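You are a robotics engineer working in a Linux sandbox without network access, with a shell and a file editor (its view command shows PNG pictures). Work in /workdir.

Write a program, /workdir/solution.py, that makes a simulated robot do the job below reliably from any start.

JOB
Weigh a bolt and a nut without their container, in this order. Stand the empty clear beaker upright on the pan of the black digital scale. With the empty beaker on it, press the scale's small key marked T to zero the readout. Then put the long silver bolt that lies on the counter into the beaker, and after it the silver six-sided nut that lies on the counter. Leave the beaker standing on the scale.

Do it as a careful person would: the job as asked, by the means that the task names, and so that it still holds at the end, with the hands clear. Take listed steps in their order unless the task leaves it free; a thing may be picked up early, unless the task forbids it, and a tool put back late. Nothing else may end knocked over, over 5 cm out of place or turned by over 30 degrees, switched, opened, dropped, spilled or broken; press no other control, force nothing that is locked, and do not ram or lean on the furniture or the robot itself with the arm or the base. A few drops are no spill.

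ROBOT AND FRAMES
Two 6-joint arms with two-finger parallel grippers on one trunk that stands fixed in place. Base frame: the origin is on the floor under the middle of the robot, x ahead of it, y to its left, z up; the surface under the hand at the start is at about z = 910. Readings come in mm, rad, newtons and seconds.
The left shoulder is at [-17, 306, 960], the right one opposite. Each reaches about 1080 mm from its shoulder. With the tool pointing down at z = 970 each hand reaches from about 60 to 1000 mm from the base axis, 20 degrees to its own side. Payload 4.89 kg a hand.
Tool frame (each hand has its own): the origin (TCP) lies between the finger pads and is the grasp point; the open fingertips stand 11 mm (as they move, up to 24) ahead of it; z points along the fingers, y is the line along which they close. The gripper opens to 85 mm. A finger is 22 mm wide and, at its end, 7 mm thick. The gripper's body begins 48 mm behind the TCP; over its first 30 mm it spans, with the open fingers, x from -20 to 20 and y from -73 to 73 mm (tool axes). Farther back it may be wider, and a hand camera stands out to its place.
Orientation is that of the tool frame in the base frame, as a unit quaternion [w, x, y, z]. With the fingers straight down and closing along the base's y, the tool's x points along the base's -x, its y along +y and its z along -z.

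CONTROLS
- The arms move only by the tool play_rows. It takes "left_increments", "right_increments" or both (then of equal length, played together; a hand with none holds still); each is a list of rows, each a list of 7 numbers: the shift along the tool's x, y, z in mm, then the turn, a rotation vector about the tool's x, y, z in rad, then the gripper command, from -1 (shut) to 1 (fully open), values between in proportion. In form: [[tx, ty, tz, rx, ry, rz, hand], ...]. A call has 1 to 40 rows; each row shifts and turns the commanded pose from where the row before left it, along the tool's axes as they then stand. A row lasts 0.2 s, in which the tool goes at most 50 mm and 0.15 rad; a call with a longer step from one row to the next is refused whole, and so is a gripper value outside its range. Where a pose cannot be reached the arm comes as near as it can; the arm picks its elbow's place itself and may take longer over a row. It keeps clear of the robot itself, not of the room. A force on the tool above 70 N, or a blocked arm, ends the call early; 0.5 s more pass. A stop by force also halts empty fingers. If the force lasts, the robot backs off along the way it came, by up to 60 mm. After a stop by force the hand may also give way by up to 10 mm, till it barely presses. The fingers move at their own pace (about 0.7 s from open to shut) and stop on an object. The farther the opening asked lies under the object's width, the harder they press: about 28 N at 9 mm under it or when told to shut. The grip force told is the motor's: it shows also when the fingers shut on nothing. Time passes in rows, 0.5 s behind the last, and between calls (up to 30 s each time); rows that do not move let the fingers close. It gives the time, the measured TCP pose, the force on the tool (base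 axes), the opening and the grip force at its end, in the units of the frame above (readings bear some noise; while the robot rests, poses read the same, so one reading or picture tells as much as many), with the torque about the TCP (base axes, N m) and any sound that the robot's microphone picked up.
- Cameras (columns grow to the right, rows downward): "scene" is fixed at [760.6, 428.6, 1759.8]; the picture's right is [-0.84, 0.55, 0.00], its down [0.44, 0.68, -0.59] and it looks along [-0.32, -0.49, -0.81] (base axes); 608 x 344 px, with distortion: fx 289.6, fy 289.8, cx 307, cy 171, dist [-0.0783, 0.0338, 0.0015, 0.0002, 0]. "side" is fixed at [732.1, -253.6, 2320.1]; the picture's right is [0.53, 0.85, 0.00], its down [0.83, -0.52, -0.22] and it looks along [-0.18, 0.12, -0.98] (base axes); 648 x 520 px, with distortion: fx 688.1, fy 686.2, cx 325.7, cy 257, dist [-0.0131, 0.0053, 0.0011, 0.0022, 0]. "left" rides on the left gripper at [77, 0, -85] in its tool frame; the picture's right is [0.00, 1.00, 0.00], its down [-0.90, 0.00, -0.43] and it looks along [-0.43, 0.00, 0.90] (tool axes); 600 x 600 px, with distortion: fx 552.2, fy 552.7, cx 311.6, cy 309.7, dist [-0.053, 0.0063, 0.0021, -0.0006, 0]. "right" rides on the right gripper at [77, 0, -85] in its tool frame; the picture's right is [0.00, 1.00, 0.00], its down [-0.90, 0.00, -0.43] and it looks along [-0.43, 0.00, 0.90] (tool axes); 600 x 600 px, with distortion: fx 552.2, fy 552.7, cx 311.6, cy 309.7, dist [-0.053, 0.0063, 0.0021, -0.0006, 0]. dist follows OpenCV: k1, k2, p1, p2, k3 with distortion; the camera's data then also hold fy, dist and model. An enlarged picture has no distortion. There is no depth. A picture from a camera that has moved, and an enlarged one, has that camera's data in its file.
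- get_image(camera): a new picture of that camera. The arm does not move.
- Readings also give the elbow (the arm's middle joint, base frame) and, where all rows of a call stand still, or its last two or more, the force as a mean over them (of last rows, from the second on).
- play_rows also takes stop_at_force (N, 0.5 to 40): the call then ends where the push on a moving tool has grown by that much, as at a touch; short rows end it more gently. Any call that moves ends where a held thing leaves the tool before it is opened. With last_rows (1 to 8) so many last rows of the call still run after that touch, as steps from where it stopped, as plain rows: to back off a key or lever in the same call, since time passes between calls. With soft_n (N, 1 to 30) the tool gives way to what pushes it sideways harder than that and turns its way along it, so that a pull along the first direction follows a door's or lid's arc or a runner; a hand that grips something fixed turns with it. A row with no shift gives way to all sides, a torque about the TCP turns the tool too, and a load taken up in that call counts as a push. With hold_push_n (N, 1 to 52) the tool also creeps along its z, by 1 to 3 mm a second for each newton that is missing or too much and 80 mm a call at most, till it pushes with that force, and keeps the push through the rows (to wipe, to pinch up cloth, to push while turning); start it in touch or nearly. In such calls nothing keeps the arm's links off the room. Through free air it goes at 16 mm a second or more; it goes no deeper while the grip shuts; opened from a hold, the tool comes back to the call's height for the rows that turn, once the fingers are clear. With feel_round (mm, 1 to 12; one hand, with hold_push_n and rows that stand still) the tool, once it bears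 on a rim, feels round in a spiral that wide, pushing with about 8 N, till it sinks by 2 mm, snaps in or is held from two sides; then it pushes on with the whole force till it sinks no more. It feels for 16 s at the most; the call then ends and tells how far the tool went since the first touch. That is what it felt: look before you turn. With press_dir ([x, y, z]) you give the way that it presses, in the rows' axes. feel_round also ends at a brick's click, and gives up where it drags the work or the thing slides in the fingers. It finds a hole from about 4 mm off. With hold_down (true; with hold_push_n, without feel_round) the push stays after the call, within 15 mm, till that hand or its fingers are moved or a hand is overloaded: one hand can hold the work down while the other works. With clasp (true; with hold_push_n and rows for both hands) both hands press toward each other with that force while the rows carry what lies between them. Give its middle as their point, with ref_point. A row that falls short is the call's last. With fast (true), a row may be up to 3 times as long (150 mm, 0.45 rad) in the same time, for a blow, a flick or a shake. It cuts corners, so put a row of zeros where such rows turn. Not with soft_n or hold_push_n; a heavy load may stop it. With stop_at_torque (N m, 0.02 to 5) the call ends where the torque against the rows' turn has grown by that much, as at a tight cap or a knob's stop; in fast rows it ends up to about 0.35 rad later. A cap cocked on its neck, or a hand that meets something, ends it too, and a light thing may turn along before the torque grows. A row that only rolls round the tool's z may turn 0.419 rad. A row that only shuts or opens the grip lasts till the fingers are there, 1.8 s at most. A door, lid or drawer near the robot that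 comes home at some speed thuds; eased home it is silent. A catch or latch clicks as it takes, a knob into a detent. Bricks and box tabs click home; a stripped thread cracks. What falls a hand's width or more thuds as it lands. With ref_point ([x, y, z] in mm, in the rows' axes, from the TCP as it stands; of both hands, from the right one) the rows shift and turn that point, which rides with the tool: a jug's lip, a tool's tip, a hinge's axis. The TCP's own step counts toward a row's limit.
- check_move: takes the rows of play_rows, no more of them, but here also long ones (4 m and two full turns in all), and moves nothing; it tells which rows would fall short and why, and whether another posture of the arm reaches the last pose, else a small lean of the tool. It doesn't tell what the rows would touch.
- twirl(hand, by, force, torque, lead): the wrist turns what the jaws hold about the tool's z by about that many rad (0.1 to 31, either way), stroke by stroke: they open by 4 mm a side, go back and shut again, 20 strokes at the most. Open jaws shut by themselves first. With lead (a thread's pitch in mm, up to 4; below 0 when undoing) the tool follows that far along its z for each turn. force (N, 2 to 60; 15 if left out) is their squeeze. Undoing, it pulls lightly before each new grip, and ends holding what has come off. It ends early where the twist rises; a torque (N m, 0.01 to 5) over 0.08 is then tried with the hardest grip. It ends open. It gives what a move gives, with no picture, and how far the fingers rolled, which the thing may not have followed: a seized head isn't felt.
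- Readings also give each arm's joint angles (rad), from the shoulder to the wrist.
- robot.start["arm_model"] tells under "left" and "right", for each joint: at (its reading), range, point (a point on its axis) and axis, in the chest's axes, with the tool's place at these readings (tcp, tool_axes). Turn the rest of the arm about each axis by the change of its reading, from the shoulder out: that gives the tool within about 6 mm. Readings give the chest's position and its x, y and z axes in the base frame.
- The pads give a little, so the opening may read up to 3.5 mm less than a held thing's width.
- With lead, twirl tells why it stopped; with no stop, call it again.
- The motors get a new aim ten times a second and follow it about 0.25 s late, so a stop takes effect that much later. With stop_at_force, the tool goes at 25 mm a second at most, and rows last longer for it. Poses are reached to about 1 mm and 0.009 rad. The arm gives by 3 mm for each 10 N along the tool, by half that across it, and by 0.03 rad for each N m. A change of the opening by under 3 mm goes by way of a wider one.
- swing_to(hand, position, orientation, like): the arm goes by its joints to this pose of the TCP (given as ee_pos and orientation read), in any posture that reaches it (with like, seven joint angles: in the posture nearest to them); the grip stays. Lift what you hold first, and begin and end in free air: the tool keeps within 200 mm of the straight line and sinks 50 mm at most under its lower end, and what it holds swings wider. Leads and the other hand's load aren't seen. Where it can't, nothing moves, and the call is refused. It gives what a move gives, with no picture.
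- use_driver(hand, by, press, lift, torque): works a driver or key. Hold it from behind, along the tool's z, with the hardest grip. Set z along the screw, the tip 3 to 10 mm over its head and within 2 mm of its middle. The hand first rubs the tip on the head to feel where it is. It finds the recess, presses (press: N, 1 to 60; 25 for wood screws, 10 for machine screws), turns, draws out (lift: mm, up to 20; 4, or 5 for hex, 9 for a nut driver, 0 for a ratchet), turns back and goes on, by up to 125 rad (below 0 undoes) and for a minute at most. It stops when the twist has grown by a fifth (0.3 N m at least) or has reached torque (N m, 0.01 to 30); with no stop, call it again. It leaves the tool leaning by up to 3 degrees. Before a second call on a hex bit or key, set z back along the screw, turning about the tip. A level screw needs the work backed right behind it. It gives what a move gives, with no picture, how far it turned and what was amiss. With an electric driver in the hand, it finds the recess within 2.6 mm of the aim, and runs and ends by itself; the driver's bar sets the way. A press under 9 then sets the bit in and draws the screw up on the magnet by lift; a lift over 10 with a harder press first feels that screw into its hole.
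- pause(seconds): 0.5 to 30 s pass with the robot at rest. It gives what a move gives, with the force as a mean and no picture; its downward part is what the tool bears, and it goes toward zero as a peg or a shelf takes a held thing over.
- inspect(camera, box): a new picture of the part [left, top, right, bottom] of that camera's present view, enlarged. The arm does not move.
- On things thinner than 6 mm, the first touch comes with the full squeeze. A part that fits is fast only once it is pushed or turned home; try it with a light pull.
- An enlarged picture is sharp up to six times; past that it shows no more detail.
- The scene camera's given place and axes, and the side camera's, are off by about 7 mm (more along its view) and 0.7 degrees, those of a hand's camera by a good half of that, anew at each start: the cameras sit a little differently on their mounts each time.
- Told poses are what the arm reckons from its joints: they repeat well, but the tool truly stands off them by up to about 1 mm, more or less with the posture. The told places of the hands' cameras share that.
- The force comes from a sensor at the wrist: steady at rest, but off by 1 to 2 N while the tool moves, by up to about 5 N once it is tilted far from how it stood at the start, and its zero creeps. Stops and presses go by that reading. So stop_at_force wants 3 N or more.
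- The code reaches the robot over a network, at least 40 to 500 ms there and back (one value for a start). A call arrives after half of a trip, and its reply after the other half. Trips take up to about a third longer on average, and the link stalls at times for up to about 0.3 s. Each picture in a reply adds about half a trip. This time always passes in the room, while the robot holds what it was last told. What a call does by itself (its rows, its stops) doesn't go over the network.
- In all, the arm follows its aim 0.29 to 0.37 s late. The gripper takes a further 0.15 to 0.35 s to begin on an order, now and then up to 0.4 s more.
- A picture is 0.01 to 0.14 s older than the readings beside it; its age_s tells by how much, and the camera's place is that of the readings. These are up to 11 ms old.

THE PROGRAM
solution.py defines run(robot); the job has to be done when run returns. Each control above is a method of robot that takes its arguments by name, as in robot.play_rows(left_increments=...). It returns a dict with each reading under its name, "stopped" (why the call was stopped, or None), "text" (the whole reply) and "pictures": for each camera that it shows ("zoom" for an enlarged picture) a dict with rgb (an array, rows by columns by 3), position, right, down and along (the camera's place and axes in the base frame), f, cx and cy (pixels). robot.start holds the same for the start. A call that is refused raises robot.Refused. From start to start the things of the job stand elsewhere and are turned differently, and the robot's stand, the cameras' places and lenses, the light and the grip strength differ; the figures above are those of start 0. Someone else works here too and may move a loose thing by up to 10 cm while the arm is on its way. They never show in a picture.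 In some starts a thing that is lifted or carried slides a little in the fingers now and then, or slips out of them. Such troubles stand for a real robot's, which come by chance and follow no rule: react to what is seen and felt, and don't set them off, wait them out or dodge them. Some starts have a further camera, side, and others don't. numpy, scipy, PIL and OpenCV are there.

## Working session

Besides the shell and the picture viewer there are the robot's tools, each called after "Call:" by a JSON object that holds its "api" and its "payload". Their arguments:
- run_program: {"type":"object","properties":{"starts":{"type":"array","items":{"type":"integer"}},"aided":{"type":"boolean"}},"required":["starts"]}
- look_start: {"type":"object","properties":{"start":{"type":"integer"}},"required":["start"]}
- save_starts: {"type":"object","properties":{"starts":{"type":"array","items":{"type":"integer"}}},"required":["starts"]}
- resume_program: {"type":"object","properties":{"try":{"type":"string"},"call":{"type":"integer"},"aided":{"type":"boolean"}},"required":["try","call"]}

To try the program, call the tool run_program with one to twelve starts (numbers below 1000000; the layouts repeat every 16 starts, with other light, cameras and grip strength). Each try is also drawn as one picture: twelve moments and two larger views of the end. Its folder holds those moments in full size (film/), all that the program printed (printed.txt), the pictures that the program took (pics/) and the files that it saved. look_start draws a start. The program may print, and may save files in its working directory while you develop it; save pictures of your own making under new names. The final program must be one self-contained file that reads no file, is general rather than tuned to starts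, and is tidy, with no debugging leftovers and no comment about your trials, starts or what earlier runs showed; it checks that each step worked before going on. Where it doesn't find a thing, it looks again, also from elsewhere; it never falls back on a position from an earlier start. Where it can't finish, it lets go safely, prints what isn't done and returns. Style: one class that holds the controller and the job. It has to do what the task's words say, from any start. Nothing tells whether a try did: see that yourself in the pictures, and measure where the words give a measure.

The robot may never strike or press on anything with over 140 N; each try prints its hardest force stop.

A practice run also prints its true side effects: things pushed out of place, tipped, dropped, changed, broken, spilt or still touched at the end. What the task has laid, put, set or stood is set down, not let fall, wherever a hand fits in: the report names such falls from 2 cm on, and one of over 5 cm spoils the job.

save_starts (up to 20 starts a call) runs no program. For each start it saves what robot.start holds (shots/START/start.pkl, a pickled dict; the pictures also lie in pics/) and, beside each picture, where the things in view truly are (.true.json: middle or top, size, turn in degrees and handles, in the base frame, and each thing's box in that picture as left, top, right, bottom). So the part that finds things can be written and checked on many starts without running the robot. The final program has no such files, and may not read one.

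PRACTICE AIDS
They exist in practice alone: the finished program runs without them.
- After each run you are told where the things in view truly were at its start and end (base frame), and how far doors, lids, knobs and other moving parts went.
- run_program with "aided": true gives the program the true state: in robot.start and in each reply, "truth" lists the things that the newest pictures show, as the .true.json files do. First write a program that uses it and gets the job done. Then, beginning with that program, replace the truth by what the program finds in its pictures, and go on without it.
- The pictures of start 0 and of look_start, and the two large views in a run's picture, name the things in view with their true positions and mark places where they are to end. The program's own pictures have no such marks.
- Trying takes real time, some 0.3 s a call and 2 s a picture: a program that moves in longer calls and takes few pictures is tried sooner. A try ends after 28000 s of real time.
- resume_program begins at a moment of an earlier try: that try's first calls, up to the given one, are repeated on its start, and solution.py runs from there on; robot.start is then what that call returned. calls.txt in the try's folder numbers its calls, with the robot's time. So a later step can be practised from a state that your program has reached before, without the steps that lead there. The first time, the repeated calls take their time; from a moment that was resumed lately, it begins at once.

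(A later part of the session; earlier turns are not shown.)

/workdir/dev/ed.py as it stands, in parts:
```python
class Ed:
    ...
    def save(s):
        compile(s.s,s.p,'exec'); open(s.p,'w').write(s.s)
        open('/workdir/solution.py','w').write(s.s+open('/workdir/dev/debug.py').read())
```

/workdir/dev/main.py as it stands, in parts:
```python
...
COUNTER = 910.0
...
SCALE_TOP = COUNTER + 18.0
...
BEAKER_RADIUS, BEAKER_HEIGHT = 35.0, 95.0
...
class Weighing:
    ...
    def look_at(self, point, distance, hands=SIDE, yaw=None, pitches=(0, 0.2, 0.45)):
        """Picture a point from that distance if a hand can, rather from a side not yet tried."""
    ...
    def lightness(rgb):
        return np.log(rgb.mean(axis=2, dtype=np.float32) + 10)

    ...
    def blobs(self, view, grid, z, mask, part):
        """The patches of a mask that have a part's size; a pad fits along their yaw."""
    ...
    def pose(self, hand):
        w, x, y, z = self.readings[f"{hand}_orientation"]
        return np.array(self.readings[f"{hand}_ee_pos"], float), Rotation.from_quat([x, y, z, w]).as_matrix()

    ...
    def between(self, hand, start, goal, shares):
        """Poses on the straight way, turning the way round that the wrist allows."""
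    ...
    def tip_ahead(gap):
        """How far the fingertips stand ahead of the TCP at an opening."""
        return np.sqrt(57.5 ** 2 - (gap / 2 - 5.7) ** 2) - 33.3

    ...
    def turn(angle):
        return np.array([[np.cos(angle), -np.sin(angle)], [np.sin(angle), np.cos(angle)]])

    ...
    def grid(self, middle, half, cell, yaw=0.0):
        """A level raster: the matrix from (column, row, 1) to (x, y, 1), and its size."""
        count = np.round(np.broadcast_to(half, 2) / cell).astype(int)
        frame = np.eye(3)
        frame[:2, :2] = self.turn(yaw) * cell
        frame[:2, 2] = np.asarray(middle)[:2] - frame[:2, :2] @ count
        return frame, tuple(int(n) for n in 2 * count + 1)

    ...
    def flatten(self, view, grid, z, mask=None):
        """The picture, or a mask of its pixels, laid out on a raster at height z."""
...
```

```bash
cd /workdir && sed -n 420,830p dev/main.py
```

```text
        if camera in SIDE:
            view.update(pose=self.pose(camera), aim=self.aim[camera], gap=self.width(camera))
            self.classify(view)
        return view

    def survey(self, hand, reply=None):
        """Take a picture from well over the counter and add it to the map."""
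        self.views.append(self.look(hand, reply))
        self.clearance = None
        return self.views[-1]

    def look_at(self, point, distance, hands=SIDE, yaw=None, pitches=(0, 0.2, 0.45)):
        """Picture a point from that distance if a hand can, rather from a side not yet tried."""
        options, earlier = [], [view["place"] for view in self.views]
        for hand, turn, pitch in itertools.product(hands, np.radians(range(0, 360, 20)), pitches):
            axes = self.pointing_down((yaw or 0) + turn, pitch)
            along = axes @ (-np.sin(CAMERA_SLANT), 0, np.cos(CAMERA_SLANT))
            pose = (point - distance * along - axes @ CAMERA_PLACE, axes)
            hidden = self.distances(point - np.outer((40, 70, 100, 130), along)).min() < 8
            used = np.sum(np.linalg.norm(point - distance * along - earlier, axis=1) < 50)
            cost = (4 * self.effort(hand, pose) + (4 if yaw is None else 40) * abs(self.wrap(turn))
                    + 80 * abs(pitch) + 60 * hidden + 12 * used + 15 * (hand != self.at_work())
                    + 0.05 * np.linalg.norm(point - self.shoulder[hand]))
            options.append((cost, hand, OPEN, [pose], (hand, pose)))
        choice, room = self.cheapest(options)
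        return self.look_from(*choice) if room > ROOM / 2 else None

    def look_from(self, hand, pose):
        self.make_way_for(hand)
        self.travel(hand, pose)
        self.set_gap(hand, OPEN)
        return self.survey(hand)

    def look_at_readout(self, hand):
        view = self.look_at(np.append(self.scale[:2], SCALE_TOP), 260, [hand], self.scale[2])
        self.require(view and self.find_readout(view, self.scale), "the readout is not seen")
        self.scale = view["scale"]
        return view

    def overview(self):
        """The scale from straight over the beaker, always from the same pose."""
        if self.before:
            views = [self.look_from(self.before["camera"], self.before["aim"])]
        else:
            point = np.append(self.things["beaker"]["place"], SCALE_TOP + BEAKER_HEIGHT)
            views = (self.look_at(point, 215, [hand], self.scale[2] + turn, [-CAMERA_SLANT])
                     for hand in SIDE for turn in np.pi / 2 * SIDE[hand] * np.array([-1, 0, 1]))
        for view in views:
            if view and self.find_readout(view, self.scale, with_key=False):
                return view
        raise RuntimeError("the readout is not seen from above")

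    def calibrate(self, hand):
        """Find how the camera sits on the hand, from views of the readout and the key."""
        for guess in self.scale_guesses():
            self.scale, self.clearance = guess, None
            first = self.look_at(np.append(guess[:2], SCALE_TOP), 360, [hand])
            if first and self.find_readout(first, guess):
                break
        else:
            raise RuntimeError("the scale is not seen")
        self.scale, views = first["scale"], [first]
        point = np.append(self.from_scale(KEY / 3), SCALE_TOP)
        for yaw in np.array([1.0, -1.0, 0.5, -0.5]) * SIDE[hand]:
            view = self.look_at(point, 245, [hand], yaw)
            if view and self.find_readout(view, self.scale):
                views.append(view)
            if len(views) == 3:
                break
        self.require(len(views) == 3, "the readout is seen from too few sides")

        def misfit(values):
            mount, marks = values[:6], values[6:8] + MARKS @ self.turn(values[8]).T
            errors = [mount[:3] / 5, mount[3:] / 0.008]
            for view in views:
                off = np.vstack([self.to_plane(view, view["marks"][:4], SCALE_TOP, mount),
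                                 self.to_plane(view, view["marks"][4:], KEY_TOP, mount)]) - marks
                errors += [off.mean(axis=0) / 0.5, (off - off.mean(axis=0)).ravel() / 0.3]
            return np.concatenate(errors)

        fit = optimize.least_squares(misfit, np.append(np.zeros(6), self.scale), x_scale="jac")
        self.require(np.abs(fit.fun[6:]).max() < 5, "the views of the scale disagree")
        self.mount[hand], self.scale, self.clearance = fit.x[:6], fit.x[6:], None

    def scale_guesses(self):
        if self.scale is not None:
            yield self.scale
        fixed = [self.look(camera) for camera in self.robot.start["pictures"] if camera not in SIDE]
        matches = sorted(map(self.spot_scale, fixed + self.views[-6:]), key=lambda match: -match[0])
        for score, guess in itertools.chain(matches, map(self.spot_scale, self.sweep((500, 0)))):
            if score > 0.15:
                yield guess

    def locate(self, name):
        """Follow hints, from where it last was on, till a close look bears one out."""
        height = BEAKER_HEIGHT if name == "beaker" else 0.0
        checked = []
        for hint in self.hints(name):
            for _ in range(2):
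                if sum(np.linalg.norm(hint["place"] - place) < 15 for place in checked) > 1:
                    break
                checked.append(hint["place"])
                view = self.look_at(np.append(hint["place"], hint["level"] + height), 290 - height / 2)
                found = self.detect(name, view) if view else []
                if not found:
                    break
                if np.linalg.norm(found[0]["place"] - hint["place"]) < 12:
                    return self.note(name, found[0])
                hint = found[0]
        raise RuntimeError(f"the {name} is not found")

    def hints(self, name):
        last = self.things.get(name)
        if last:
            yield last
        earlier = [view for view in self.views[::-1] if not last and view["place"][2] > COUNTER + 320]
        for view in itertools.chain(earlier, self.sweep(last["place"] if last else (800, 150))):
            yield from self.detect(name, view)

    def sweep(self, near):
        """Views of the whole counter, nearest first; then of the pan round the beaker."""
        spots = sorted(itertools.product((480, 760), range(-700, 701, 280)),
                       key=lambda spot: np.linalg.norm(np.subtract(spot, near)))
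        looks = [((*spot, COUNTER), 450, None) for spot in spots]
        if self.beaker_stands:
            middle = self.things["beaker"]["place"]
            looks[2:2] = [((*middle - self.turn(yaw) @ (50, 0), SCALE_TOP), 290, yaw)
                          for yaw in (-2.4, -1.2, 0.0, 1.2, 2.4) if self.dropped]
        for point, distance, yaw in looks:
            view = self.look_at(np.array(point), distance, yaw=yaw)
            if view:
                yield view

    def sight(self, name, view):
        """Note where a thing is, if the view shows it."""
        found = self.detect(name, view)
        if found:
            self.note(name, found[0])
        return bool(found)

    def note(self, name, sighting):
        self.things[name], self.clearance = sighting, None
        for view in self.views:
            view.setdefault("beaker", self.things["beaker"])

    def detect(self, name, view):
        """What looks like that thing on the counter or the scale, the likeliest first."""
        found = []
        for level in (COUNTER, SCALE_TOP) if name == "beaker" or self.dropped else (COUNTER,):
            z = level + (RIM_HEIGHT if name == "beaker" else 4)
            middle = self.to_plane(view, view["lens"][None, :2, 2], z)[0]
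            height = view["place"][2] - z
            reach, cell = 0.8 * height, max(height / 450, 0.4)
            if name == "beaker":
                rim = self.find_rim(view, middle, reach, z, cell)
                if rim["score"] > (0.4 if level == COUNTER else 0.31):
                    found.append(dict(rim, level=level))
            else:
                grid = self.grid(middle, reach, cell)
                found += [dict(blob, level=level, score=-np.linalg.norm(blob["place"] - middle))
                          for blob in self.blobs(view, grid, z, self.specks(view, grid, level), name)]
        found = [thing for thing in found
                 if thing["level"] == self.level_at(thing["place"]) and thing["place"][0] > NEAREST]
        return sorted(found, key=lambda thing: -thing["score"])

    # ---------------------------------------------------------------- reading pictures

    @staticmethod
    def colour(rgb):
        """Lightness, warmth and tint on a log scale, so that shade changes only the first."""
        mix = np.float32([[1 / 3, 1, 1], [1 / 3, 0, -1.6], [1 / 3, -1, 0.6]])
        return np.log(np.float32(rgb) + 10) @ mix

    @staticmethod
    def lightness(rgb):
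        return np.log(rgb.mean(axis=2, dtype=np.float32) + 10)

    @staticmethod
    def slope(image):
        """The gradient per cell, as a complex number."""
        return (ndimage.sobel(image, 1) + 1j * ndimage.sobel(image, 0)) / 8

    @staticmethod
    def morph(image, operation, radius):
        disc = cv2.getStructuringElement(cv2.MORPH_ELLIPSE, (2 * round(radius) + 1,) * 2)
        if image.dtype == bool:
            return cv2.morphologyEx(np.uint8(image), operation, disc) > 0
        return cv2.morphologyEx(image, operation, disc)

    def classify(self, view):
        """Mark the pixels that show the bare counter and those that show something black."""
        colour, unhidden = self.colour(cv2.medianBlur(view["rgb"], 5)), self.unhidden(view)
        sample = colour[unhidden][::37]
        view["wood"] = np.median(sample[sample[:, 0] > np.percentile(sample[:, 0], 90) - 0.45], 0)
        woods = [other["wood"] for other in self.views if other["camera"] == view["camera"]]
        light, warmth, tint = cv2.split(colour - np.median(woods, axis=0))
        bare = (light > -0.9) & (np.abs(warmth) < 0.12) & (np.abs(tint) < 0.07)
        labels, _ = ndimage.label((cv2.medianBlur(np.uint8(bare), 7) > 0) & unhidden)
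        pixel = (view["place"][2] - COUNTER) / view["lens"][0, 0]
        large = np.bincount(labels.ravel()) * pixel ** 2 > 50 ** 2
        view["bare"] = large[labels] & (labels > 0)
        view["black"] = (light < -1.0) & (warmth < 0) & unhidden

    def unhidden(self, view):
        """The pixels that the camera's own fingers do not cover."""
        hulls = []
        if view["camera"] in SIDE:
            (place, axes), inner, tip = view["pose"], view["gap"] / 2, self.tip_ahead(view["gap"])
            slack = 1.5 if view["camera"] in self.mount else 8.0
            for side, (thick, wide, front, back) in itertools.product(
                    (-1, 1), ((11, 14, 0, 40), (20, 40, 38, 70))):
                box = itertools.product((-thick - slack, thick + slack),
                                        (side * (inner - slack), side * (inner + wide + slack)),
                                        (tip - front + slack, tip - back))
                hulls.append(place + np.array(list(box)) @ axes.T)
        return ~self.covered(view, hulls)

    def covered(self, view, hulls):
        mask = np.zeros(view["rgb"].shape[:2], np.uint8)
        for points in hulls:
            cv2.fillConvexPoly(mask, cv2.convexHull(np.int32(self.to_pixels(view, points))), 1)
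        return mask > 0

    def spot_scale(self, view):
        """The best match, and its score, for a dark slab with a light window in one end."""
        grid = self.grid((650, 0), (480, 800), 4.0)
        light = self.lightness(self.flatten(view, grid, SCALE_TOP))
        seen = np.float32(self.flatten(view, grid, SCALE_TOP, self.unhidden(view)))
        offsets = self.cells(self.grid((0, 0), 152, 4.0))

        def mean(image, zone):
            return cv2.filter2D(image, -1, np.float32(zone / zone.sum()))

        matches = []
        for yaw in np.radians(range(-180, 180, 10)):
            local = offsets @ self.turn(yaw)
            edge = self.outside(local, SCALE_HALF, SCALE_CORNER)
            window = self.outside(local + SCALE_MIDDLE, READOUT_HALF)
            around = (edge > 8) & (edge < 22)
            ground = mean(light, around)
            uneven = np.sqrt(np.maximum(mean(light ** 2, around) - ground ** 2, 0))
            darker = ground - mean(light, (edge > -12) & (edge < 0))
            lighter = mean(light, window < -2) - mean(light, (window > 2) & (window < 10))
            score = np.sqrt(np.maximum(darker, 0) * np.maximum(lighter, 0)) - uneven
            _, top, _, cell = cv2.minMaxLoc(score * (mean(seen, edge < 0) > 0.8))
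            readout = self.on_grid(grid, cell) - self.turn(yaw) @ SCALE_MIDDLE
            matches.append((top, np.append(readout, yaw)))
        return max(matches, key=lambda match: match[0])

    def find_readout(self, view, near, with_key=True):
        """Find the light window and the key's mark beside it, and note them in the view."""
        cell = 0.3
        grid = self.grid(near, 130, cell)
        grey = self.flatten(view, grid, SCALE_TOP).mean(axis=2, dtype=np.float32)
        grey = cv2.GaussianBlur(grey, (0, 0), 1)
        seen = self.flatten(view, grid, SCALE_TOP, self.unhidden(view))
        unglared = cv2.morphologyEx(grey, cv2.MORPH_TOPHAT, np.ones((round(30 / cell),) * 2)) * seen
        light = max(np.percentile(unglared, 99.2), 45)
        for share in (0.5, 0.35, 0.65, 0.25):
            bright = np.uint8(unglared > share * light)
            outlines = cv2.findContours(bright, cv2.RETR_LIST, cv2.CHAIN_APPROX_SIMPLE)[0]
            boxes = [cv2.minAreaRect(outline) for outline in outlines]
            windows = [box for box, outline in zip(boxes, outlines)
                       if np.abs(np.sort(box[1]) * cell / 2 / READOUT_HALF - 1).max() < 0.12
                       and cv2.contourArea(outline) > 0.8 * np.prod(box[1])]
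            keys = [self.on_grid(grid, box[0]) for box in boxes
                    if min(box[1]) * cell > 5 and max(box[1]) * cell < 13]
            keys += [] if with_key else [self.from_scale(KEY)]
            for window, key, flip in itertools.product(windows, keys, (0, 180)):
                middle, (first, second) = self.on_grid(grid, window[0]), window[1]
                yaw = self.wrap(np.radians(window[2] + 90 * (first > second) + flip))
                marks = middle + MARKS @ self.turn(yaw).T
                if np.linalg.norm(key - marks[4]) < 6:
                    corners = self.on_grid(grid, cv2.boxPoints(window))
                    order = np.linalg.norm(marks[:4, None] - corners, axis=2).argmin(axis=1)
                    marks = np.insert(np.vstack([corners[order], key]), 2, SCALE_TOP, axis=1)
                    view.update(scale=np.append(middle, yaw), marks=self.to_pixels(view, marks))
                    return True
        return False

    def glyphs(self, view):
        """The dark figures of the readout; the text runs from the last row to the first."""
        grid = self.grid(view["scale"], READOUT_HALF - 0.9, 0.3, view["scale"][2])
        grey = self.flatten(view, grid, SCALE_TOP).mean(axis=2, dtype=np.float32)
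        dark = self.morph(cv2.GaussianBlur(grey, (0, 0), 1), cv2.MORPH_BLACKHAT, 9)
        return dark > 0.45 * np.maximum(self.morph(dark, cv2.MORPH_DILATE, 9), 0.5 * dark.max())

    def shows_zero(self, view):
        """Whether a single figure stands before the unit, with one hole nearly its own height."""
        labels, _ = ndimage.label(self.glyphs(view))
        signs = [labels[box] == index for index, box in enumerate(ndimage.find_objects(labels), 1)]
        signs = [sign for sign in signs if sign.sum() > 40 and min(sign.shape) > 3]
        if len(signs) != 2:
            return False
        holes = ndimage.find_objects(ndimage.label(ndimage.binary_fill_holes(signs[1]) ^ signs[1])[0])
        return any(hole[1].stop - hole[1].start > 0.5 * signs[1].shape[1] for hole in holes)

    def find_rim(self, view, near, reach, z, cell=0.5):
        """The best match for a thin dark ring at height z; its yaw is the way of the spout."""
        grid = self.grid(near, reach + 44, cell)
        light = self.lightness(self.flatten(view, grid, z))
        light = cv2.GaussianBlur(light, (0, 0), max(0.4 / cell, 0.6))
        seen = np.float32(self.flatten(view, grid, z, self.unhidden(view)))
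        dark = np.minimum(self.morph(light, cv2.MORPH_BLACKHAT, 2.5 / cell) / 0.25, 1) * seen
        slope = self.slope(light) / cell
        edges = slope ** 2 / (np.abs(slope) ** 2 + 0.06 ** 2) * seen
        ray = self.cells(self.grid((0, 0), 42, cell)) @ (1, 1j)
        off, radial = np.abs(ray) - RIM_RADIUS, np.exp(2j * np.angle(ray))

        def mean(image, band, weight=1.0):
            band = np.float32(band / band.sum())
            return (cv2.filter2D(np.float32(image), -1, np.float32(band * weight))
                    / np.maximum(cv2.filter2D(seen, -1, band), 0.35))

        line, beside, wide = (np.exp(-x ** 2) for x in (off / 0.9, np.abs(off) - 4, off / 1.5))
        match = (mean(dark, line) - mean(dark, beside)
                 + mean(edges.real, wide, radial.real) + mean(edges.imag, wide, radial.imag)) / 2
        edge = round(44 / cell)
        _, score, _, best = cv2.minMaxLoc(match[edge:-edge, edge:-edge])
        column, row = np.add(best, edge)
        yaws, fan = np.radians(range(0, 360, 3)), np.radians(range(-12, 13, 2))

        def darkness(radius):
            arc = radius / cell * np.exp(1j * (yaws[:, None] + fan))
            return ndimage.map_coordinates(dark, [row + arc.imag, column + arc.real], order=1)

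        spout = darkness(RIM_RADIUS + 4.2 - 9 * np.abs(fan)) - 0.5 * darkness(RIM_RADIUS)
        return dict(place=self.on_grid(grid, (column, row)), score=score, length=0.0,
                    yaw=yaws[spout.mean(axis=1).argmax()])

    def specks(self, view, grid, level):
        """The cells that may show silver: colder than the wood, or newly light on the pan."""
        cell = grid[0][0, 0]
        if level == SCALE_TOP:
            printed = self.morph(self.light_on_pan(self.before, grid), cv2.MORPH_DILATE, 3 / cell)
            return self.light_on_pan(view, grid) & ~printed
        warmth = self.colour(self.flatten(view, grid, level + 4))[..., 1]
        warmth = cv2.GaussianBlur(warmth, (0, 0), max(0.6 / cell, 0.8))
        bare = np.float32(self.flatten(view, grid, level + 4, view["bare"]))
        window = (round(60 / cell),) * 2
        wood = ((cv2.blur(warmth * bare, window) + 0.05 * view["wood"][1])
                / (cv2.blur(bare, window) + 0.05))
        return warmth < wood - 0.08

    def light_on_pan(self, view, grid):
        light = cv2.GaussianBlur(self.lightness(self.flatten(view, grid, SCALE_TOP + 4)), (0, 0), 1.5)
        seen = self.flatten(view, grid, SCALE_TOP + 4, ~self.behind_glass(view))
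        return ((self.morph(light, cv2.MORPH_TOPHAT, 10 / grid[0][0, 0]) > 0.35)
                & seen & (self.off_scale(self.cells(grid)) < -4))

    def behind_glass(self, view):
        beaker, hulls = view.get("beaker", self.things.get("beaker")), []
        if beaker:
            hulls = [[(*beaker["place"] + self.turn(yaw) @ (BEAKER_RADIUS + 1, 0), beaker["level"] + z)
                      for yaw in np.radians(range(0, 360, 15)) for z in (0, BEAKER_HEIGHT)]]
        return self.covered(view, hulls)

    def change(self, before, view, grid, z):
        """How much each cell differs between two views from one pose; over 1 is clear."""
        was, now = (cv2.GaussianBlur(self.colour(self.flatten(each, grid, z)), (0, 0), 1.2)
                    for each in (before, view))
        now -= np.median(now - was, axis=(0, 1))
        off = now - np.clip(now, self.morph(was, cv2.MORPH_ERODE, 2),
                            self.morph(was, cv2.MORPH_DILATE, 2))
        seen = self.flatten(view, grid, z, self.unhidden(view))
        return np.hypot(off[..., 0] / 0.18, off[..., 1] / 0.1) * seen

    def blobs(self, view, grid, z, mask, part):
        """The patches of a mask that have a part's size; a pad fits along their yaw."""
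        cell, limits = grid[0][0, 0], PARTS[part]
        light = cv2.GaussianBlur(self.lightness(self.flatten(view, grid, z)), (0, 0), 0.5 / cell)
        slope = self.slope(light)
        seen = self.flatten(view, grid, z, self.unhidden(view) & ~self.behind_glass(view))
        labels, _ = ndimage.label(self.morph(mask, cv2.MORPH_CLOSE, 1.0 / cell))
        areas = np.bincount(labels.ravel()) * cell ** 2
        found = []
        for index in np.flatnonzero((areas > 45) & (areas < 700)):
            points = self.on_grid(grid, np.argwhere(labels == index)[:, ::-1])
            axis = np.linalg.eigh(np.cov(points.T))[1][:, 1]
            yaw, period = np.arctan2(axis[1], axis[0]), np.pi
            low, high = np.percentile(points @ self.turn(yaw), (1, 99), axis=0)
            place, (length, width) = self.turn(yaw) @ (low + high) / 2, high - low
            patch = self.morph(labels == index, cv2.MORPH_DILATE, 1.5 / cell)
            if not (limits["length"][0] < length < limits["length"][1]
                    and limits["width"][0] < width < limits["width"][1] and seen[patch].all()
                    and np.ptp(np.percentile(light[patch], (3, 97))) > limits["contrast"]):
                continue
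            if part == "nut":
                ways, weights = np.angle(slope[patch]), np.abs(slope[patch]) ** 2
                six, four = (np.sum(weights * np.exp(1j * fold * ways)) for fold in (6, 4))
                if abs(six) > abs(four):
                    yaw, period = np.angle(six) / 6 + np.pi / 2, np.pi / 3
            found.append(dict(place=place, yaw=yaw, period=period, length=length))
        return found

    # ---------------------------------------------------------------- obstacles

    def build_map(self):
        """Space is free where a camera has seen the counter through it, and above that.

        What is left counts as an obstacle; only large black ones reach into the top layer,
        and wood that the glass may mirror does not clear those. The scale and the beaker
        are left out, since their shapes are known.
        """
        cells, cell = self.cells(self.map), self.map[0][0, 0]

        def anywhere(mask, height):
            return np.any([self.flatten(view, self.map, COUNTER + height, mask(view))
                           for view in self.views], axis=0)

        black = anywhere(lambda view: view["black"], 0)
```

```bash
cd /workdir && sed -n 830,1182p dev/main.py; cat dev/debug.py
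```

```text
        black = anywhere(lambda view: view["black"], 0)
        free = anywhere(lambda view: view["bare"] & ~self.behind_glass(view), 0)
        free |= cells[..., 0] < NEAREST + 55
        if self.scale is not None:
            apart = self.off_scale(cells)
            free |= (apart < 5) | ((apart < 35) & black)
        for name, thing in self.things.items():
            local = (cells - thing["place"]) @ self.turn(thing["yaw"])
            half = {"beaker": (42, 42), "bolt": (28, 8), "nut": (12, 12)}[name]
            free |= self.outside(local, np.array(half), half[1]) < 0
        tall = self.morph(black & ~free, cv2.MORPH_CLOSE, 9 / cell)
        tall = ndimage.binary_propagation(self.morph(tall, cv2.MORPH_ERODE, 30 / cell), mask=tall)
        standing = tall & (cells[..., 0] < BACK)
        standing |= np.roll(standing, -round(OVERHANG / cell), axis=1)
        tall |= self.morph(standing, cv2.MORPH_DILATE, 12 / cell)
        self.clearance = []
        for height in LAYERS[:-1]:
            free |= anywhere(lambda view: view["bare"], height) | (height == LAYERS[-2])
            open_space = np.uint8(self.morph(free, cv2.MORPH_CLOSE, 1) & ~(tall & (height > 40)))
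            self.clearance.append(cv2.distanceTransform(open_space, cv2.DIST_L2, 5))
        self.clearance = np.minimum(np.dstack(self.clearance), 1000) * cell - cell / 2

    def distances(self, points, with_beaker=True):
        """Each point's distance from the nearest thing that stands on the counter."""
        if self.clearance is None:
            self.build_map()
        frame, size = self.map
        index = np.round((points[:, :2] - frame[:2, 2]) / frame[0, 0]).astype(int)
        column, row = np.clip(index, 0, np.subtract(size, 1)).T
        beside, tops = [self.clearance[row, column]], [COUNTER + LAYERS[1:]]
        if self.scale is not None:
            beside.append(self.off_scale(points[:, :2]))
            tops.append(SCALE_TOP)
        if with_beaker and "beaker" in self.things:
            beaker = self.things["beaker"]
            beside.append(np.linalg.norm(points[:, :2] - beaker["place"], axis=1) - BEAKER_RADIUS - 1)
            tops.append(beaker["level"] + BEAKER_HEIGHT)
        beside, above = np.column_stack(beside), points[:, 2:] - np.hstack(tops)
        return np.hypot(np.maximum(beside, 0), np.maximum(above, 0)).min(axis=1)

    def free_spot(self, hand):
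        """The nearest place on the counter with room all round and well within reach."""
        cells = self.cells(self.map)[::4, ::4].reshape(-1, 2)
        room = self.distances(np.insert(cells, 2, COUNTER, axis=1))
        reach = np.linalg.norm(cells - self.shoulder[hand][:2], axis=1)
        cells = cells[(room > 60) & (cells[:, 0] > NEAREST + 160) & (reach < 830)]
        self.require(len(cells), "the counter has no free spot")
        return cells[np.linalg.norm(cells - self.aim[hand][0][:2], axis=1).argmin()]

    def room(self, hand, pose, gap=None):
        """The clearance of hand and arm in a pose; minus infinity where it is out of reach."""
        arm = self.arm(hand, pose)
        if arm is None:
            return -np.inf
        gap = self.width(hand) if gap is None else gap
        pad, tip = gap / 2, self.tip_ahead(gap)
        knuckle, crank = np.array([pad + 26, tip - 51]), np.array([min(58 + gap / 5, 63), -66 - gap / 3.6])
        finger = [(7.5, pad + 3.5, tip - 3.5, 3.5), (4, pad + 7, tip - 14, 7), (4, pad + 7, tip - 28, 7),
                  (7, pad + 9, tip - 43, 7.5), *((7, *at, 8) for at in np.linspace(knuckle, crank, 4))]
        balls = [np.multiply(ball, (x, y, 1, 1)) for ball in finger for x in (-1, 1) for y in (-1, 1)]
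        balls += [(0, y, z, 21) for y in (-21, 21) for z in (-68, -90)]
        balls += [(0, 0, -125, 42)] + [(0, 0, -z, 47) for z in (165, 200, 235, 270)]
        balls += [(-50, y, z, 7) for y in (-13, 0, 13) for z in (-87, -117)]
        balls = np.array(balls + [(-36, 0, -96, 17), (82, 0, -101, 21), (55, 0, -114, 10)])
        centres = np.vstack([pose[0] + balls[:, :3] @ pose[1].T, arm])
        radii = np.append(balls[:, 3], np.full(len(arm), 48.0))
        beaker = self.things.get("beaker")
        in_hand = self.load is not None and self.load["name"] == "beaker"
        astride = gap > 80 and beaker and np.linalg.norm(pose[0][:2] - beaker["place"]) < 5
        if in_hand:
            centres, radii = np.vstack([centres, pose[0]]), np.append(radii, BEAKER_RADIUS + 4)
        return (self.distances(centres, not (in_hand or astride)) - radii).min()

    def cheapest(self, options):
        """Of (cost, hand, opening, poses, choice), the best choice and its clearance."""
        best = (np.inf, None, -np.inf)
        for cost, hand, gap, poses, choice in sorted(options, key=lambda option: option[0]):
            if cost >= best[0]:
                break
            rooms = np.array([ROOM] + [self.room(hand, pose, gap) for pose in poses])
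            lack = ROOM - np.minimum(rooms, ROOM)
            cost += 3 * lack.max() + 3 * lack.mean() + 25 * max(3 - rooms.min(), 0)
            if cost < best[0]:
                best = (cost, choice, rooms.min())
        return best[1:]

    def best_pose(self, hand, places, pitches, yaw=None):
        """The pose at the first of some places, turned so that the hand has room at them all."""
        options = []
        for turn, pitch in itertools.product(np.radians(range(-180, 180, 15)), pitches):
            wanted = self.yaw_of(self.aim[hand]) if yaw is None else yaw
            axes = self.pointing_down(wanted + turn, pitch)
            poses = [(place, axes) for place in places(axes)]
            cost = 10 * abs(self.wrap(turn, np.pi)) + 3 * self.effort(hand, poses[0]) + 300 * pitch
            options.append((cost, hand, None, poses, poses[0]))
        pose, room = self.cheapest(options)
        self.require(room > 0, "the hand cannot get there")
        return pose

    # ---------------------------------------------------------------- moving

    def pose(self, hand):
        w, x, y, z = self.readings[f"{hand}_orientation"]
        return np.array(self.readings[f"{hand}_ee_pos"], float), Rotation.from_quat([x, y, z, w]).as_matrix()

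    def width(self, hand):
        return self.readings[f"{hand}_grip_width"]

    def rest_pose(self, hand, aside=540.0):
        return np.array([380.0, SIDE[hand] * aside, COUNTER + 350]), self.pointing_down(0, 0)

    def park(self, hand, aside=540.0):
        self.travel(hand, self.rest_pose(hand, aside))

    def off_rest(self, hand):
        return np.linalg.norm(self.aim[hand][0] - self.rest_pose(hand)[0])

    def at_work(self):
        """The hand that is not parked."""
        return max(SIDE, key=self.off_rest)

    def make_way_for(self, hand):
        other = "left" if hand == "right" else "right"
        if self.off_rest(other) > 10:
            self.park(other)

    def travel(self, hand, goal):
        """Go to a pose by the shortest clear way: straight, or higher up and nearer the robot."""
        start = self.aim[hand]
        if self.rows_between(hand, start, goal, FREE_STEP) < 0.05:
            return self.move(hand, goal)
        routes = [[start, goal]]
        for rise, pull in itertools.product((0, 25, 55, 100, 170), (0, 90, 220)):
            z = max(start[0][2], goal[0][2]) + rise
            vias = [(np.array([min(x, max(x - pull, 380)), y, z]), axes)
                    for (x, y, _), axes in (start, goal)]
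            routes.append([start, *vias, goal])
        options = []
        for route in routes:
            poses = []
            for a, b in itertools.pairwise(route):
                count = int(np.ceil(self.rows_between(hand, a, b, 20.0)))
                poses += self.between(hand, a, b, np.linspace(0, 1, count + 1)[1:])
            options.append((0.5 * len(poses) + len(route), hand, None, poses, route))
        route, room = self.cheapest(options)
        tightest = min(self.room(hand, start), self.room(hand, goal), 4)
        if not room > tightest - 3:
            self.failed[hand].append(goal)
            raise RuntimeError("there is no clear way for the arm")
        for pose in route[1:]:
            self.move(hand, pose, CARRY_STEP if self.load else FREE_STEP)

    def move(self, hand, goal, step=FREE_STEP, **guard):
        """Go straight to a pose. With a guard, tell whether a touch stopped the hand."""
        start = self.aim[hand]
        count = self.rows_between(hand, start, goal, step)
        if count * step < 0.4:
            return False
        shares = np.linspace(0, 1, int(np.ceil(count)) + 1)
        if not guard:
            shares = np.convolve(np.pad(shares, (2, 3), "edge"), np.ones(3) / 3, "valid")
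        rows = [[*a[1].T @ (b[0] - a[0]), *Rotation.from_matrix(a[1].T @ b[1]).as_rotvec()]
                for a, b in itertools.pairwise(self.between(hand, start, goal, shares))]
        stopped = any(self.play(hand, rows[at:at + 40], **guard) for at in range(0, len(rows), 40))
        if not stopped and not self.is_at(hand, goal):
            stopped = self.play(hand, np.zeros((3, 6)))
        reached, arrived = self.pose(hand), not stopped and self.is_at(hand, goal)
        self.aim[hand] = self.between(hand, goal, reached, [0.3])[0] if arrived else reached
        lost = "left the tool" in (self.readings["stopped"] or "")
        if self.load and (lost or self.width(self.load["hand"]) < max(self.load["width"] - 8, 2.5)):
            self.note_slip(start[0] if hand == self.load["hand"] else None)
        if lost:
            return self.move(hand, goal, step, **guard)
        if not (arrived or (stopped and guard)):
            self.failed[hand].append(goal)
            raise RuntimeError(f"the {hand} hand did not get to its pose")
        return stopped

    def is_at(self, hand, goal):
        return self.rows_between(hand, self.pose(hand), goal, 16.0) < 0.25

    def note_slip(self, since):
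        """Note where the lost thing may be; come clear of the beaker before anything else."""
        (name, hand), self.load = (self.load["name"], self.load["hand"]), None
        place = self.aim[hand][0]
        if name == "beaker":
            self.set_gap(hand, OPEN)
            self.move(hand, self.raised(self.aim[hand], COUNTER + 155 - place[2]), 15)
        elif since is not None:
            place = (place + since) / 2
        self.put_at(name, place[:2])
        raise RuntimeError(f"the {name} slipped out of the fingers")

    def put_at(self, name, place):
        self.note(name, dict(self.things[name], place=place, level=self.level_at(place)))

    def play(self, hand, rows, **guard):
        grip = 2 * self.gap[hand] / OPEN - 1
        rows = [[float(value) for value in (*row, grip)] for row in rows]
        self.readings = self.robot.play_rows(**{f"{hand}_increments": rows}, **guard)
        return bool(self.readings["stopped"])

    def set_gap(self, hand, gap):
        if gap != self.gap[hand]:
            self.gap[hand] = gap
            if self.play(hand, np.zeros((1, 6))):
                self.aim[hand] = self.pose(hand)

    def between(self, hand, start, goal, shares):
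        """Poses on the straight way, turning the way round that the wrist allows."""
        first, last = self.heading(hand, start), self.heading(hand, goal)
        lean = Rotation.from_euler("z", -first) * Rotation.from_matrix(start[1])
        change = (lean.inv() * Rotation.from_euler("z", -last) * Rotation.from_matrix(goal[1]))
        shares = np.reshape(shares, (-1, 1))
        if not len(shares):
            return []
        turns = (Rotation.from_euler("z", first + shares * (last - first)) * lean
                 * Rotation.from_rotvec(shares * change.as_rotvec()))
        return list(zip(start[0] + shares * (goal[0] - start[0]), turns.as_matrix()))

    def rows_between(self, hand, start, goal, step):
        swing = self.heading(hand, goal) - self.heading(hand, start)
        swung = Rotation.from_euler("z", swing).as_matrix() @ start[1]
        lean = Rotation.from_matrix(swung.T @ goal[1]).magnitude()
        return max(np.linalg.norm(goal[0] - start[0]) / step, np.hypot(swing, lean) / TURN_STEP)

    # ---------------------------------------------------------------- the robot's geometry

    @staticmethod
    def pointing_down(yaw, pitch):
        """Tool axes with level pads; at yaw 0 the camera is toward the robot, pitch leans out."""
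        return Rotation.from_euler("ZY", [yaw, np.pi - pitch]).as_matrix()

    @staticmethod
    def yaw_of(pose):
        return np.arctan2(-pose[1][0, 1], pose[1][1, 1])

    @staticmethod
    def raised(pose, height):
        return pose[0] + (0, 0, height), pose[1]

    @staticmethod
    def tip_ahead(gap):
        """How far the fingertips stand ahead of the TCP at an opening."""
        return np.sqrt(57.5 ** 2 - (gap / 2 - 5.7) ** 2) - 33.3

    def pan_angle(self, hand, pose):
        x, y, _ = pose[0] - WRIST_BEHIND * pose[1][:, 2] - self.shoulder[hand]
        return np.arctan2(y, x) + SIDE[hand] * np.arcsin(min(WRIST_ASIDE / np.hypot(x, y), 1))

    def heading(self, hand, pose):
        """The tool's yaw, counted through the wrist's range without a jump."""
        pan = self.pan_angle(hand, pose)
        return pan + self.wrap(self.yaw_of(pose) - pan)

    def effort(self, hand, pose):
        """How far the hand has to turn for a pose; much more near one that has failed."""
        failures = sum(np.linalg.norm(place - pose[0]) < 40 and axes[:, 2] @ pose[1][:, 2] > 0.998
                       for place, axes in self.failed[hand])
        return abs(self.heading(hand, pose) - self.heading(hand, self.aim[hand])) + 20 * failures

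    def arm(self, hand, pose):
        """Points along the wrist and the forearm, or None where the pose is out of reach."""
        pan, shoulder = self.pan_angle(hand, pose), self.shoulder[hand]
        ahead = np.array([np.cos(pan), np.sin(pan), 0])
        left = np.array([-np.sin(pan), np.cos(pan), 0])
        link = np.cross(pose[1][:, 2], left)
        link /= np.linalg.norm(link)
        bend = pose[0] - WRIST_BEHIND * pose[1][:, 2] - WRIST_LINK * link
        end = bend + SIDE[hand] * WRIST_ASIDE * left
        out, up = (end - shoulder) @ ahead, end[2] - shoulder[2]
        span = np.hypot(out, up)
        if (out < 40 or span > UPPER_ARM + FOREARM - 12 or bend[0] < WRIST_NEAREST
                or abs(self.heading(hand, pose) - pan) > 2.9):
            return None
        rise = np.arctan2(up, out) + np.arccos(
            (span ** 2 + UPPER_ARM ** 2 - FOREARM ** 2) / (2 * span * UPPER_ARM))
        elbow = shoulder + UPPER_ARM * (np.cos(rise) * ahead + (0, 0, np.sin(rise)))
        return np.vstack([np.linspace(bend + 50 * link, bend - 25 * link, 3), (bend + end) / 2,
                          end + SIDE[hand] * 20 * left, np.linspace(end, elbow, 8)])

    # ---------------------------------------------------------------- plane and camera geometry

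    @staticmethod
    def turn(angle):
        return np.array([[np.cos(angle), -np.sin(angle)], [np.sin(angle), np.cos(angle)]])

    @staticmethod
    def wrap(angle, period=2 * np.pi):
        return (angle + period / 2) % period - period / 2

    @staticmethod
    def outside(points, half, corner=0.0):
        """Signed distance from a rectangle about the origin with rounded corners."""
        x, y = np.moveaxis(np.abs(points) - half + corner, -1, 0)
        return np.hypot(np.maximum(x, 0), np.maximum(y, 0)) + np.minimum(np.maximum(x, y), 0) - corner

    def from_scale(self, point):
        return self.scale[:2] + self.turn(self.scale[2]) @ point

    def to_scale(self, points):
        return (points - self.scale[:2]) @ self.turn(self.scale[2])

    def off_scale(self, points):
        return self.outside(self.to_scale(points) - SCALE_MIDDLE, SCALE_HALF, SCALE_CORNER)

    def level_at(self, place):
        return SCALE_TOP if self.off_scale(place) < 0 else COUNTER

    def grid(self, middle, half, cell, yaw=0.0):
        """A level raster: the matrix from (column, row, 1) to (x, y, 1), and its size."""
        count = np.round(np.broadcast_to(half, 2) / cell).astype(int)
        frame = np.eye(3)
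        frame[:2, :2] = self.turn(yaw) * cell
        frame[:2, 2] = np.asarray(middle)[:2] - frame[:2, :2] @ count
        return frame, tuple(int(n) for n in 2 * count + 1)

    @staticmethod
    def on_grid(grid, cells):
        return np.asarray(cells, float) @ grid[0][:2, :2].T + grid[0][:2, 2]

    def cells(self, grid):
        return self.on_grid(grid, np.dstack(np.meshgrid(*map(np.arange, grid[1]))))

    def projection(self, view, mount=None):
        if mount is None:
            mount = self.mount.get(view["camera"], np.zeros(6))
        axes = view["axes"] @ Rotation.from_rotvec(mount[3:]).as_matrix()
        place = view["place"] + view["axes"] @ mount[:3]
        return view["lens"] @ axes.T @ np.column_stack([np.eye(3), -place])

    def homography(self, view, z, mount=None):
        return self.projection(view, mount) @ np.array([[1, 0, 0], [0, 1, 0], [0, 0, z], [0, 0, 1]])

    def to_pixels(self, view, points):
        seen = np.insert(np.asarray(points), 3, 1, axis=1) @ self.projection(view).T
        return seen[:, :2] / np.maximum(seen[:, 2:], 1.0)

    def to_plane(self, view, pixels, z, mount=None):
        points = np.insert(pixels, 2, 1, axis=1) @ np.linalg.inv(self.homography(view, z, mount)).T
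        return points[:, :2] / points[:, 2:]

    def flatten(self, view, grid, z, mask=None):
        """The picture, or a mask of its pixels, laid out on a raster at height z."""
        matrix, flags = self.homography(view, z) @ grid[0], cv2.WARP_INVERSE_MAP
        if mask is None:
            return cv2.warpPerspective(view["rgb"], matrix, grid[1], flags=flags | cv2.INTER_LINEAR,
                                       borderMode=cv2.BORDER_REPLICATE)
        return cv2.warpPerspective(mask.view(np.uint8), matrix, grid[1], flags=flags) > 0


def run(robot):
    Weighing(robot).run()


import pickle, time, traceback
NAMES = {'beaker': 'lab beaker', 'bolt': '40 mm M5 bolt', 'nut': 'M8 nut'}
class Debug(Weighing):
    def __init__(s, robot):
        np.set_printoptions(precision=1, suppress=True, linewidth=200)
        s.truth = {}; s.was = {}; s.lines = []; s.all = []
        super().__init__(robot); s.tnote(robot.start)
    def log(s, *a): s.lines.append(f"{s.readings['time']:6.1f} " + ' '.join(map(str, a)))
    def tnote(s, r):
        for x in r.get('truth') or []: s.truth[x['name']] = x
        for n in (*NAMES.values(), 'kitchen scale', 'insulating tape', 'small carton'):
            o = s.truth.get(n)
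            if o:
                v = (o['centre'], o['yaw'], o['tilt'])
                if n in s.was and s.was[n] != v: s.log('        TRUE', n, v)
                s.was[n] = v
    def play(s, hand, rows, **g):
        out = super().play(hand, rows, **g); r = s.readings; p = s.pose(hand)
        s.log('  ', hand[0], len(rows), p[0], 'yaw %.0f lean %.0f' % (np.degrees(s.yaw_of(p)), np.degrees(np.arccos(min(1, -p[1][2, 2])))), 'w', s.width(hand), g.get('stop_at_force', ''), (r['stopped'] or '')[:75], r.get('heard') or '')
        s.tnote(r); return out
    def look(s, camera, reply=None):
        reply = reply or s.robot.get_image(camera=camera); s.tnote(reply)
        v = super().look(camera, reply); v['truth'] = dict(s.truth); v['t'] = s.readings['time']; v['things'] = dict(s.things)
        
        if camera in SIDE: s.all.append(v)
        s.log('   look', camera, len(s.all) - 1); return v
    def detect(s, name, view):
        f = super().detect(name, view); view.setdefault('asked', []).append(name)
        t = view['truth'].get(NAMES[name])
        s.log('   detect', name, 'in', [i for i, v in enumerate(s.all) if v is view], [(x['place'], round(float(np.degrees(x['yaw']))), x['level'], round(float(x['score']), 2), round(float(x['length']), 1)) for x in f], 'true', t and (t['centre'], t['yaw']))
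        return f
    def plan_grasp(s, name, hover):
        c = super().plan_grasp(name, hover); s.log('   plan', name, c[0], c[1][0], 'gap', c[2], 'room %.1f' % s.room(c[0], c[1], c[2])); return c
    def beaker_sunk(s, hand):
        x = super().beaker_sunk(hand); s.log('   sunk', x); return x
    def calibrate(s, hand):
        super().calibrate(hand); s.log('CAL', hand, s.mount[hand][:3], np.degrees(s.mount[hand][3:]), s.scale)
    def attempt(s, name, step):
        def wrapped():
            try: step()
            except RuntimeError as e: s.log('TROUBLE', e); raise
        s.log('STEP', name); return super().attempt(name, wrapped)
def run(robot):
    d = Debug(robot)
    try: d.run()
    finally:
        open('log.txt', 'w').write('\n'.join(d.lines) + '\n')
        for v in d.all:
            v['survey'] = any(v is x for x in d.views)
            v['rgb'] = cv2.imencode('.png', v['rgb'])[1]; v.pop('bare'); v.pop('black')
        pickle.dump(dict(views=d.all, mount=d.mount, scale=d.scale, things=d.things, shoulder=d.shoulder), open('views.pkl', 'wb'))
        print('cpu %.0f' % time.process_time())
```

```bash
cd /workdir && cat > /tmp/e.py <<'EOF'
import sys; sys.path.insert(0,'/workdir/dev')
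from ed import Ed
rep=Ed()
rep('''        woods = [other["wood"] for other in self.views if other["camera"] == view["camera"]]
''','''        woods = [each["wood"] for each in (*self.views, view) if each["camera"] == view["camera"]]
''')
rep('''        self.beaker_stands = False
        self.pressed = False
''','''        self.beaker_stands = False  # whether it was last seen on the pan
        self.pressed = False  # whether a finger has felt the key
''')
rep('''        self.dropped = False

''','''        self.dropped = False  # whether a part was taken up and has not shown up in the beaker

''')
rep.save()
EOF
python3 /tmp/e.py; awk 'length>100 {print FILENAME": "FNR": "length": "$0}' dev/main.py; cat dev/ed.py; ls
```

```text
dev/main.py: 522: 103:                 view = self.look_at(np.append(hint["place"], hint["level"] + height), 290 - height / 2)
dev/main.py: 535: 102:         earlier = [view for view in self.views[::-1] if not last and view["place"][2] > COUNTER + 320]
dev/main.py: 580: 102:                           for blob in self.blobs(view, grid, z, self.specks(view, grid, level), name)]
dev/main.py: 714: 102:         holes = ndimage.find_objects(ndimage.label(ndimage.binary_fill_holes(signs[1]) ^ signs[1])[0])
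dev/main.py: 765: 102:         light = cv2.GaussianBlur(self.lightness(self.flatten(view, grid, SCALE_TOP + 4)), (0, 0), 1.5)
dev/main.py: 773: 103:             hulls = [[(*beaker["place"] + self.turn(yaw) @ (BEAKER_RADIUS + 1, 0), beaker["level"] + z)
dev/main.py: 865: 102:             beside.append(np.linalg.norm(points[:, :2] - beaker["place"], axis=1) - BEAKER_RADIUS - 1)
dev/main.py: 886: 107:         knuckle, crank = np.array([pad + 26, tip - 51]), np.array([min(58 + gap / 5, 63), -66 - gap / 3.6])
dev/main.py: 887: 105:         finger = [(7.5, pad + 3.5, tip - 3.5, 3.5), (4, pad + 7, tip - 14, 7), (4, pad + 7, tip - 28, 7),
dev/main.py: 888: 103:                   (7, pad + 9, tip - 43, 7.5), *((7, *at, 8) for at in np.linspace(knuckle, crank, 4))]
dev/main.py: 889: 102:         balls = [np.multiply(ball, (x, y, 1, 1)) for ball in finger for x in (-1, 1) for y in (-1, 1)]
dev/main.py: 933: 109:         return np.array(self.readings[f"{hand}_ee_pos"], float), Rotation.from_quat([x, y, z, w]).as_matrix()
dev/main.py: 1125: 102:         return np.hypot(np.maximum(x, 0), np.maximum(y, 0)) + np.minimum(np.maximum(x, y), 0) - corner
class Ed:
    def __init__(s,p='/workdir/dev/main.py'): s.p=p; s.s=open(p).read()
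    def __call__(s,a,b,n=1):
        assert s.s.count(a)==n,(s.s.count(a),a)
        s.s=s.s.replace(a,b)
    def between(s,a,b,new):
        assert s.s.count(a)==1,(s.s.count(a),a)
        i=s.s.index(a); j=s.s.index(b,i+len(a)); s.s=s.s[:i]+new+s.s[j:]
    def save(s):
        compile(s.s,s.p,'exec'); open(s.p,'w').write(s.s)
        open('/workdir/solution.py','w').write(s.s+open('/workdir/dev/debug.py').read())
dev
pics
runs
shots
solution.py
start0
```

```bash
cd /workdir && cat > /tmp/e.py <<'EOF'
import sys; sys.path.insert(0,'/workdir/dev')
from ed import Ed
rep=Ed()
rep('''                view = self.look_at(np.append(hint["place"], hint["level"] + height), 290 - height / 2)
''','''                point = np.append(hint["place"], hint["level"] + height)
                view = self.look_at(point, 290 - height / 2)
''')
rep('''        earlier = [view for view in self.views[::-1] if not last and view["place"][2] > COUNTER + 320]
''','''        earlier = [view for view in reversed(self.views)
                   if not last and view["place"][2] > COUNTER + 320]
''')
rep('''                grid = self.grid(middle, reach, cell)
                found += [dict(blob, level=level, score=-np.linalg.norm(blob["place"] - middle))
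                          for blob in self.blobs(view, grid, z, self.specks(view, grid, level), name)]
''','''                grid = self.grid(middle, reach, cell)
                specks = self.specks(view, grid, level)
                found += [dict(blob, level=level, score=-np.linalg.norm(blob["place"] - middle))
                          for blob in self.blobs(view, grid, z, specks, name)]
''')
rep('''        holes = ndimage.find_objects(ndimage.label(ndimage.binary_fill_holes(signs[1]) ^ signs[1])[0])
        return any(hole[1].stop - hole[1].start > 0.5 * signs[1].shape[1] for hole in holes)
''','''        figure = signs[1]
        holes = ndimage.find_objects(ndimage.label(ndimage.binary_fill_holes(figure) ^ figure)[0])
        return any(hole[1].stop - hole[1].start > 0.5 * figure.shape[1] for hole in holes)
''')
rep('''        light = cv2.GaussianBlur(self.lightness(self.flatten(view, grid, SCALE_TOP + 4)), (0, 0), 1.5)
''','''        light = self.lightness(self.flatten(view, grid, SCALE_TOP + 4))
        light = cv2.GaussianBlur(light, (0, 0), 1.5)
''')
rep('''        beaker, hulls = view.get("beaker", self.things.get("beaker")), []
        if beaker:
            hulls = [[(*beaker["place"] + self.turn(yaw) @ (BEAKER_RADIUS + 1, 0), beaker["level"] + z)
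                      for yaw in np.radians(range(0, 360, 15)) for z in (0, BEAKER_HEIGHT)]]
''','''        """The pixels that the beaker covered when the picture was taken."""
        beaker, hulls = view.get("beaker", self.things.get("beaker")), []
        if beaker:
            ring = [beaker["place"] + self.turn(yaw) @ (BEAKER_RADIUS + 1, 0)
                    for yaw in np.radians(range(0, 360, 15))]
            hulls = [[(x, y, beaker["level"] + z) for x, y in ring for z in (0, BEAKER_HEIGHT)]]
''')
rep('''            beside.append(np.linalg.norm(points[:, :2] - beaker["place"], axis=1) - BEAKER_RADIUS - 1)
''','''            radius = np.linalg.norm(points[:, :2] - beaker["place"], axis=1)
            beside.append(radius - BEAKER_RADIUS - 1)
''')
rep.between('''        pad, tip = gap / 2, self.tip_ahead(gap)
''','''        centres = np.vstack([pose[0] + balls''','''        balls = self.hand_shape(gap)
''')
rep('''    def pan_angle(self, hand, pose):
''','''    def hand_shape(self, gap):
        """Balls (x, y, z, radius) in the tool's axes that fill the gripper and its camera."""
        pad, tip = gap / 2, self.tip_ahead(gap)
        knuckle, crank = (pad + 26, tip - 51), (min(58 + gap / 5, 63), -66 - gap / 3.6)
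        finger = [(7.5, pad + 3.5, tip - 3.5, 3.5), (4, pad + 7, tip - 14, 7),
                  (4, pad + 7, tip - 28, 7), (7, pad + 9, tip - 43, 7.5)]
        finger += [(7, y, z, 8) for y, z in np.linspace(knuckle, crank, 4)]
        fingers = [np.multiply(ball, (x, y, 1, 1))
                   for ball in finger for x in (-1, 1) for y in (-1, 1)]
        body = [(0, y, z, 21) for y in (-21, 21) for z in (-68, -90)] + [(0, 0, -125, 42)]
        wrist = [(0, 0, z, 47) for z in (-165, -200, -235, -270)]
        box = [(-50, y, z, 7) for y in (-13, 0, 13) for z in (-87, -117)] + [(-36, 0, -96, 17)]
        camera = [(82, 0, -101, 21), (55, 0, -114, 10)]
        return np.array(fingers + body + wrist + box + camera)

    def pan_angle(self, hand, pose):
''')
rep('''        return np.array(self.readings[f"{hand}_ee_pos"], float), Rotation.from_quat([x, y, z, w]).as_matrix()
''','''        axes = Rotation.from_quat([x, y, z, w]).as_matrix()
        return np.array(self.readings[f"{hand}_ee_pos"], float), axes
''')
rep('''        return np.hypot(np.maximum(x, 0), np.maximum(y, 0)) + np.minimum(np.maximum(x, y), 0) - corner
''','''        within = np.minimum(np.maximum(x, y), 0)
        return np.hypot(np.maximum(x, 0), np.maximum(y, 0)) + within - corner
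''')
rep.save()
EOF
python3 /tmp/e.py; awk 'length>100 {print FILENAME": "FNR": "length": "$0}' dev/main.py; python3 -m pyflakes dev/main.py 2>&1 | head
```

```text
python3.13: No module named pyflakes
```

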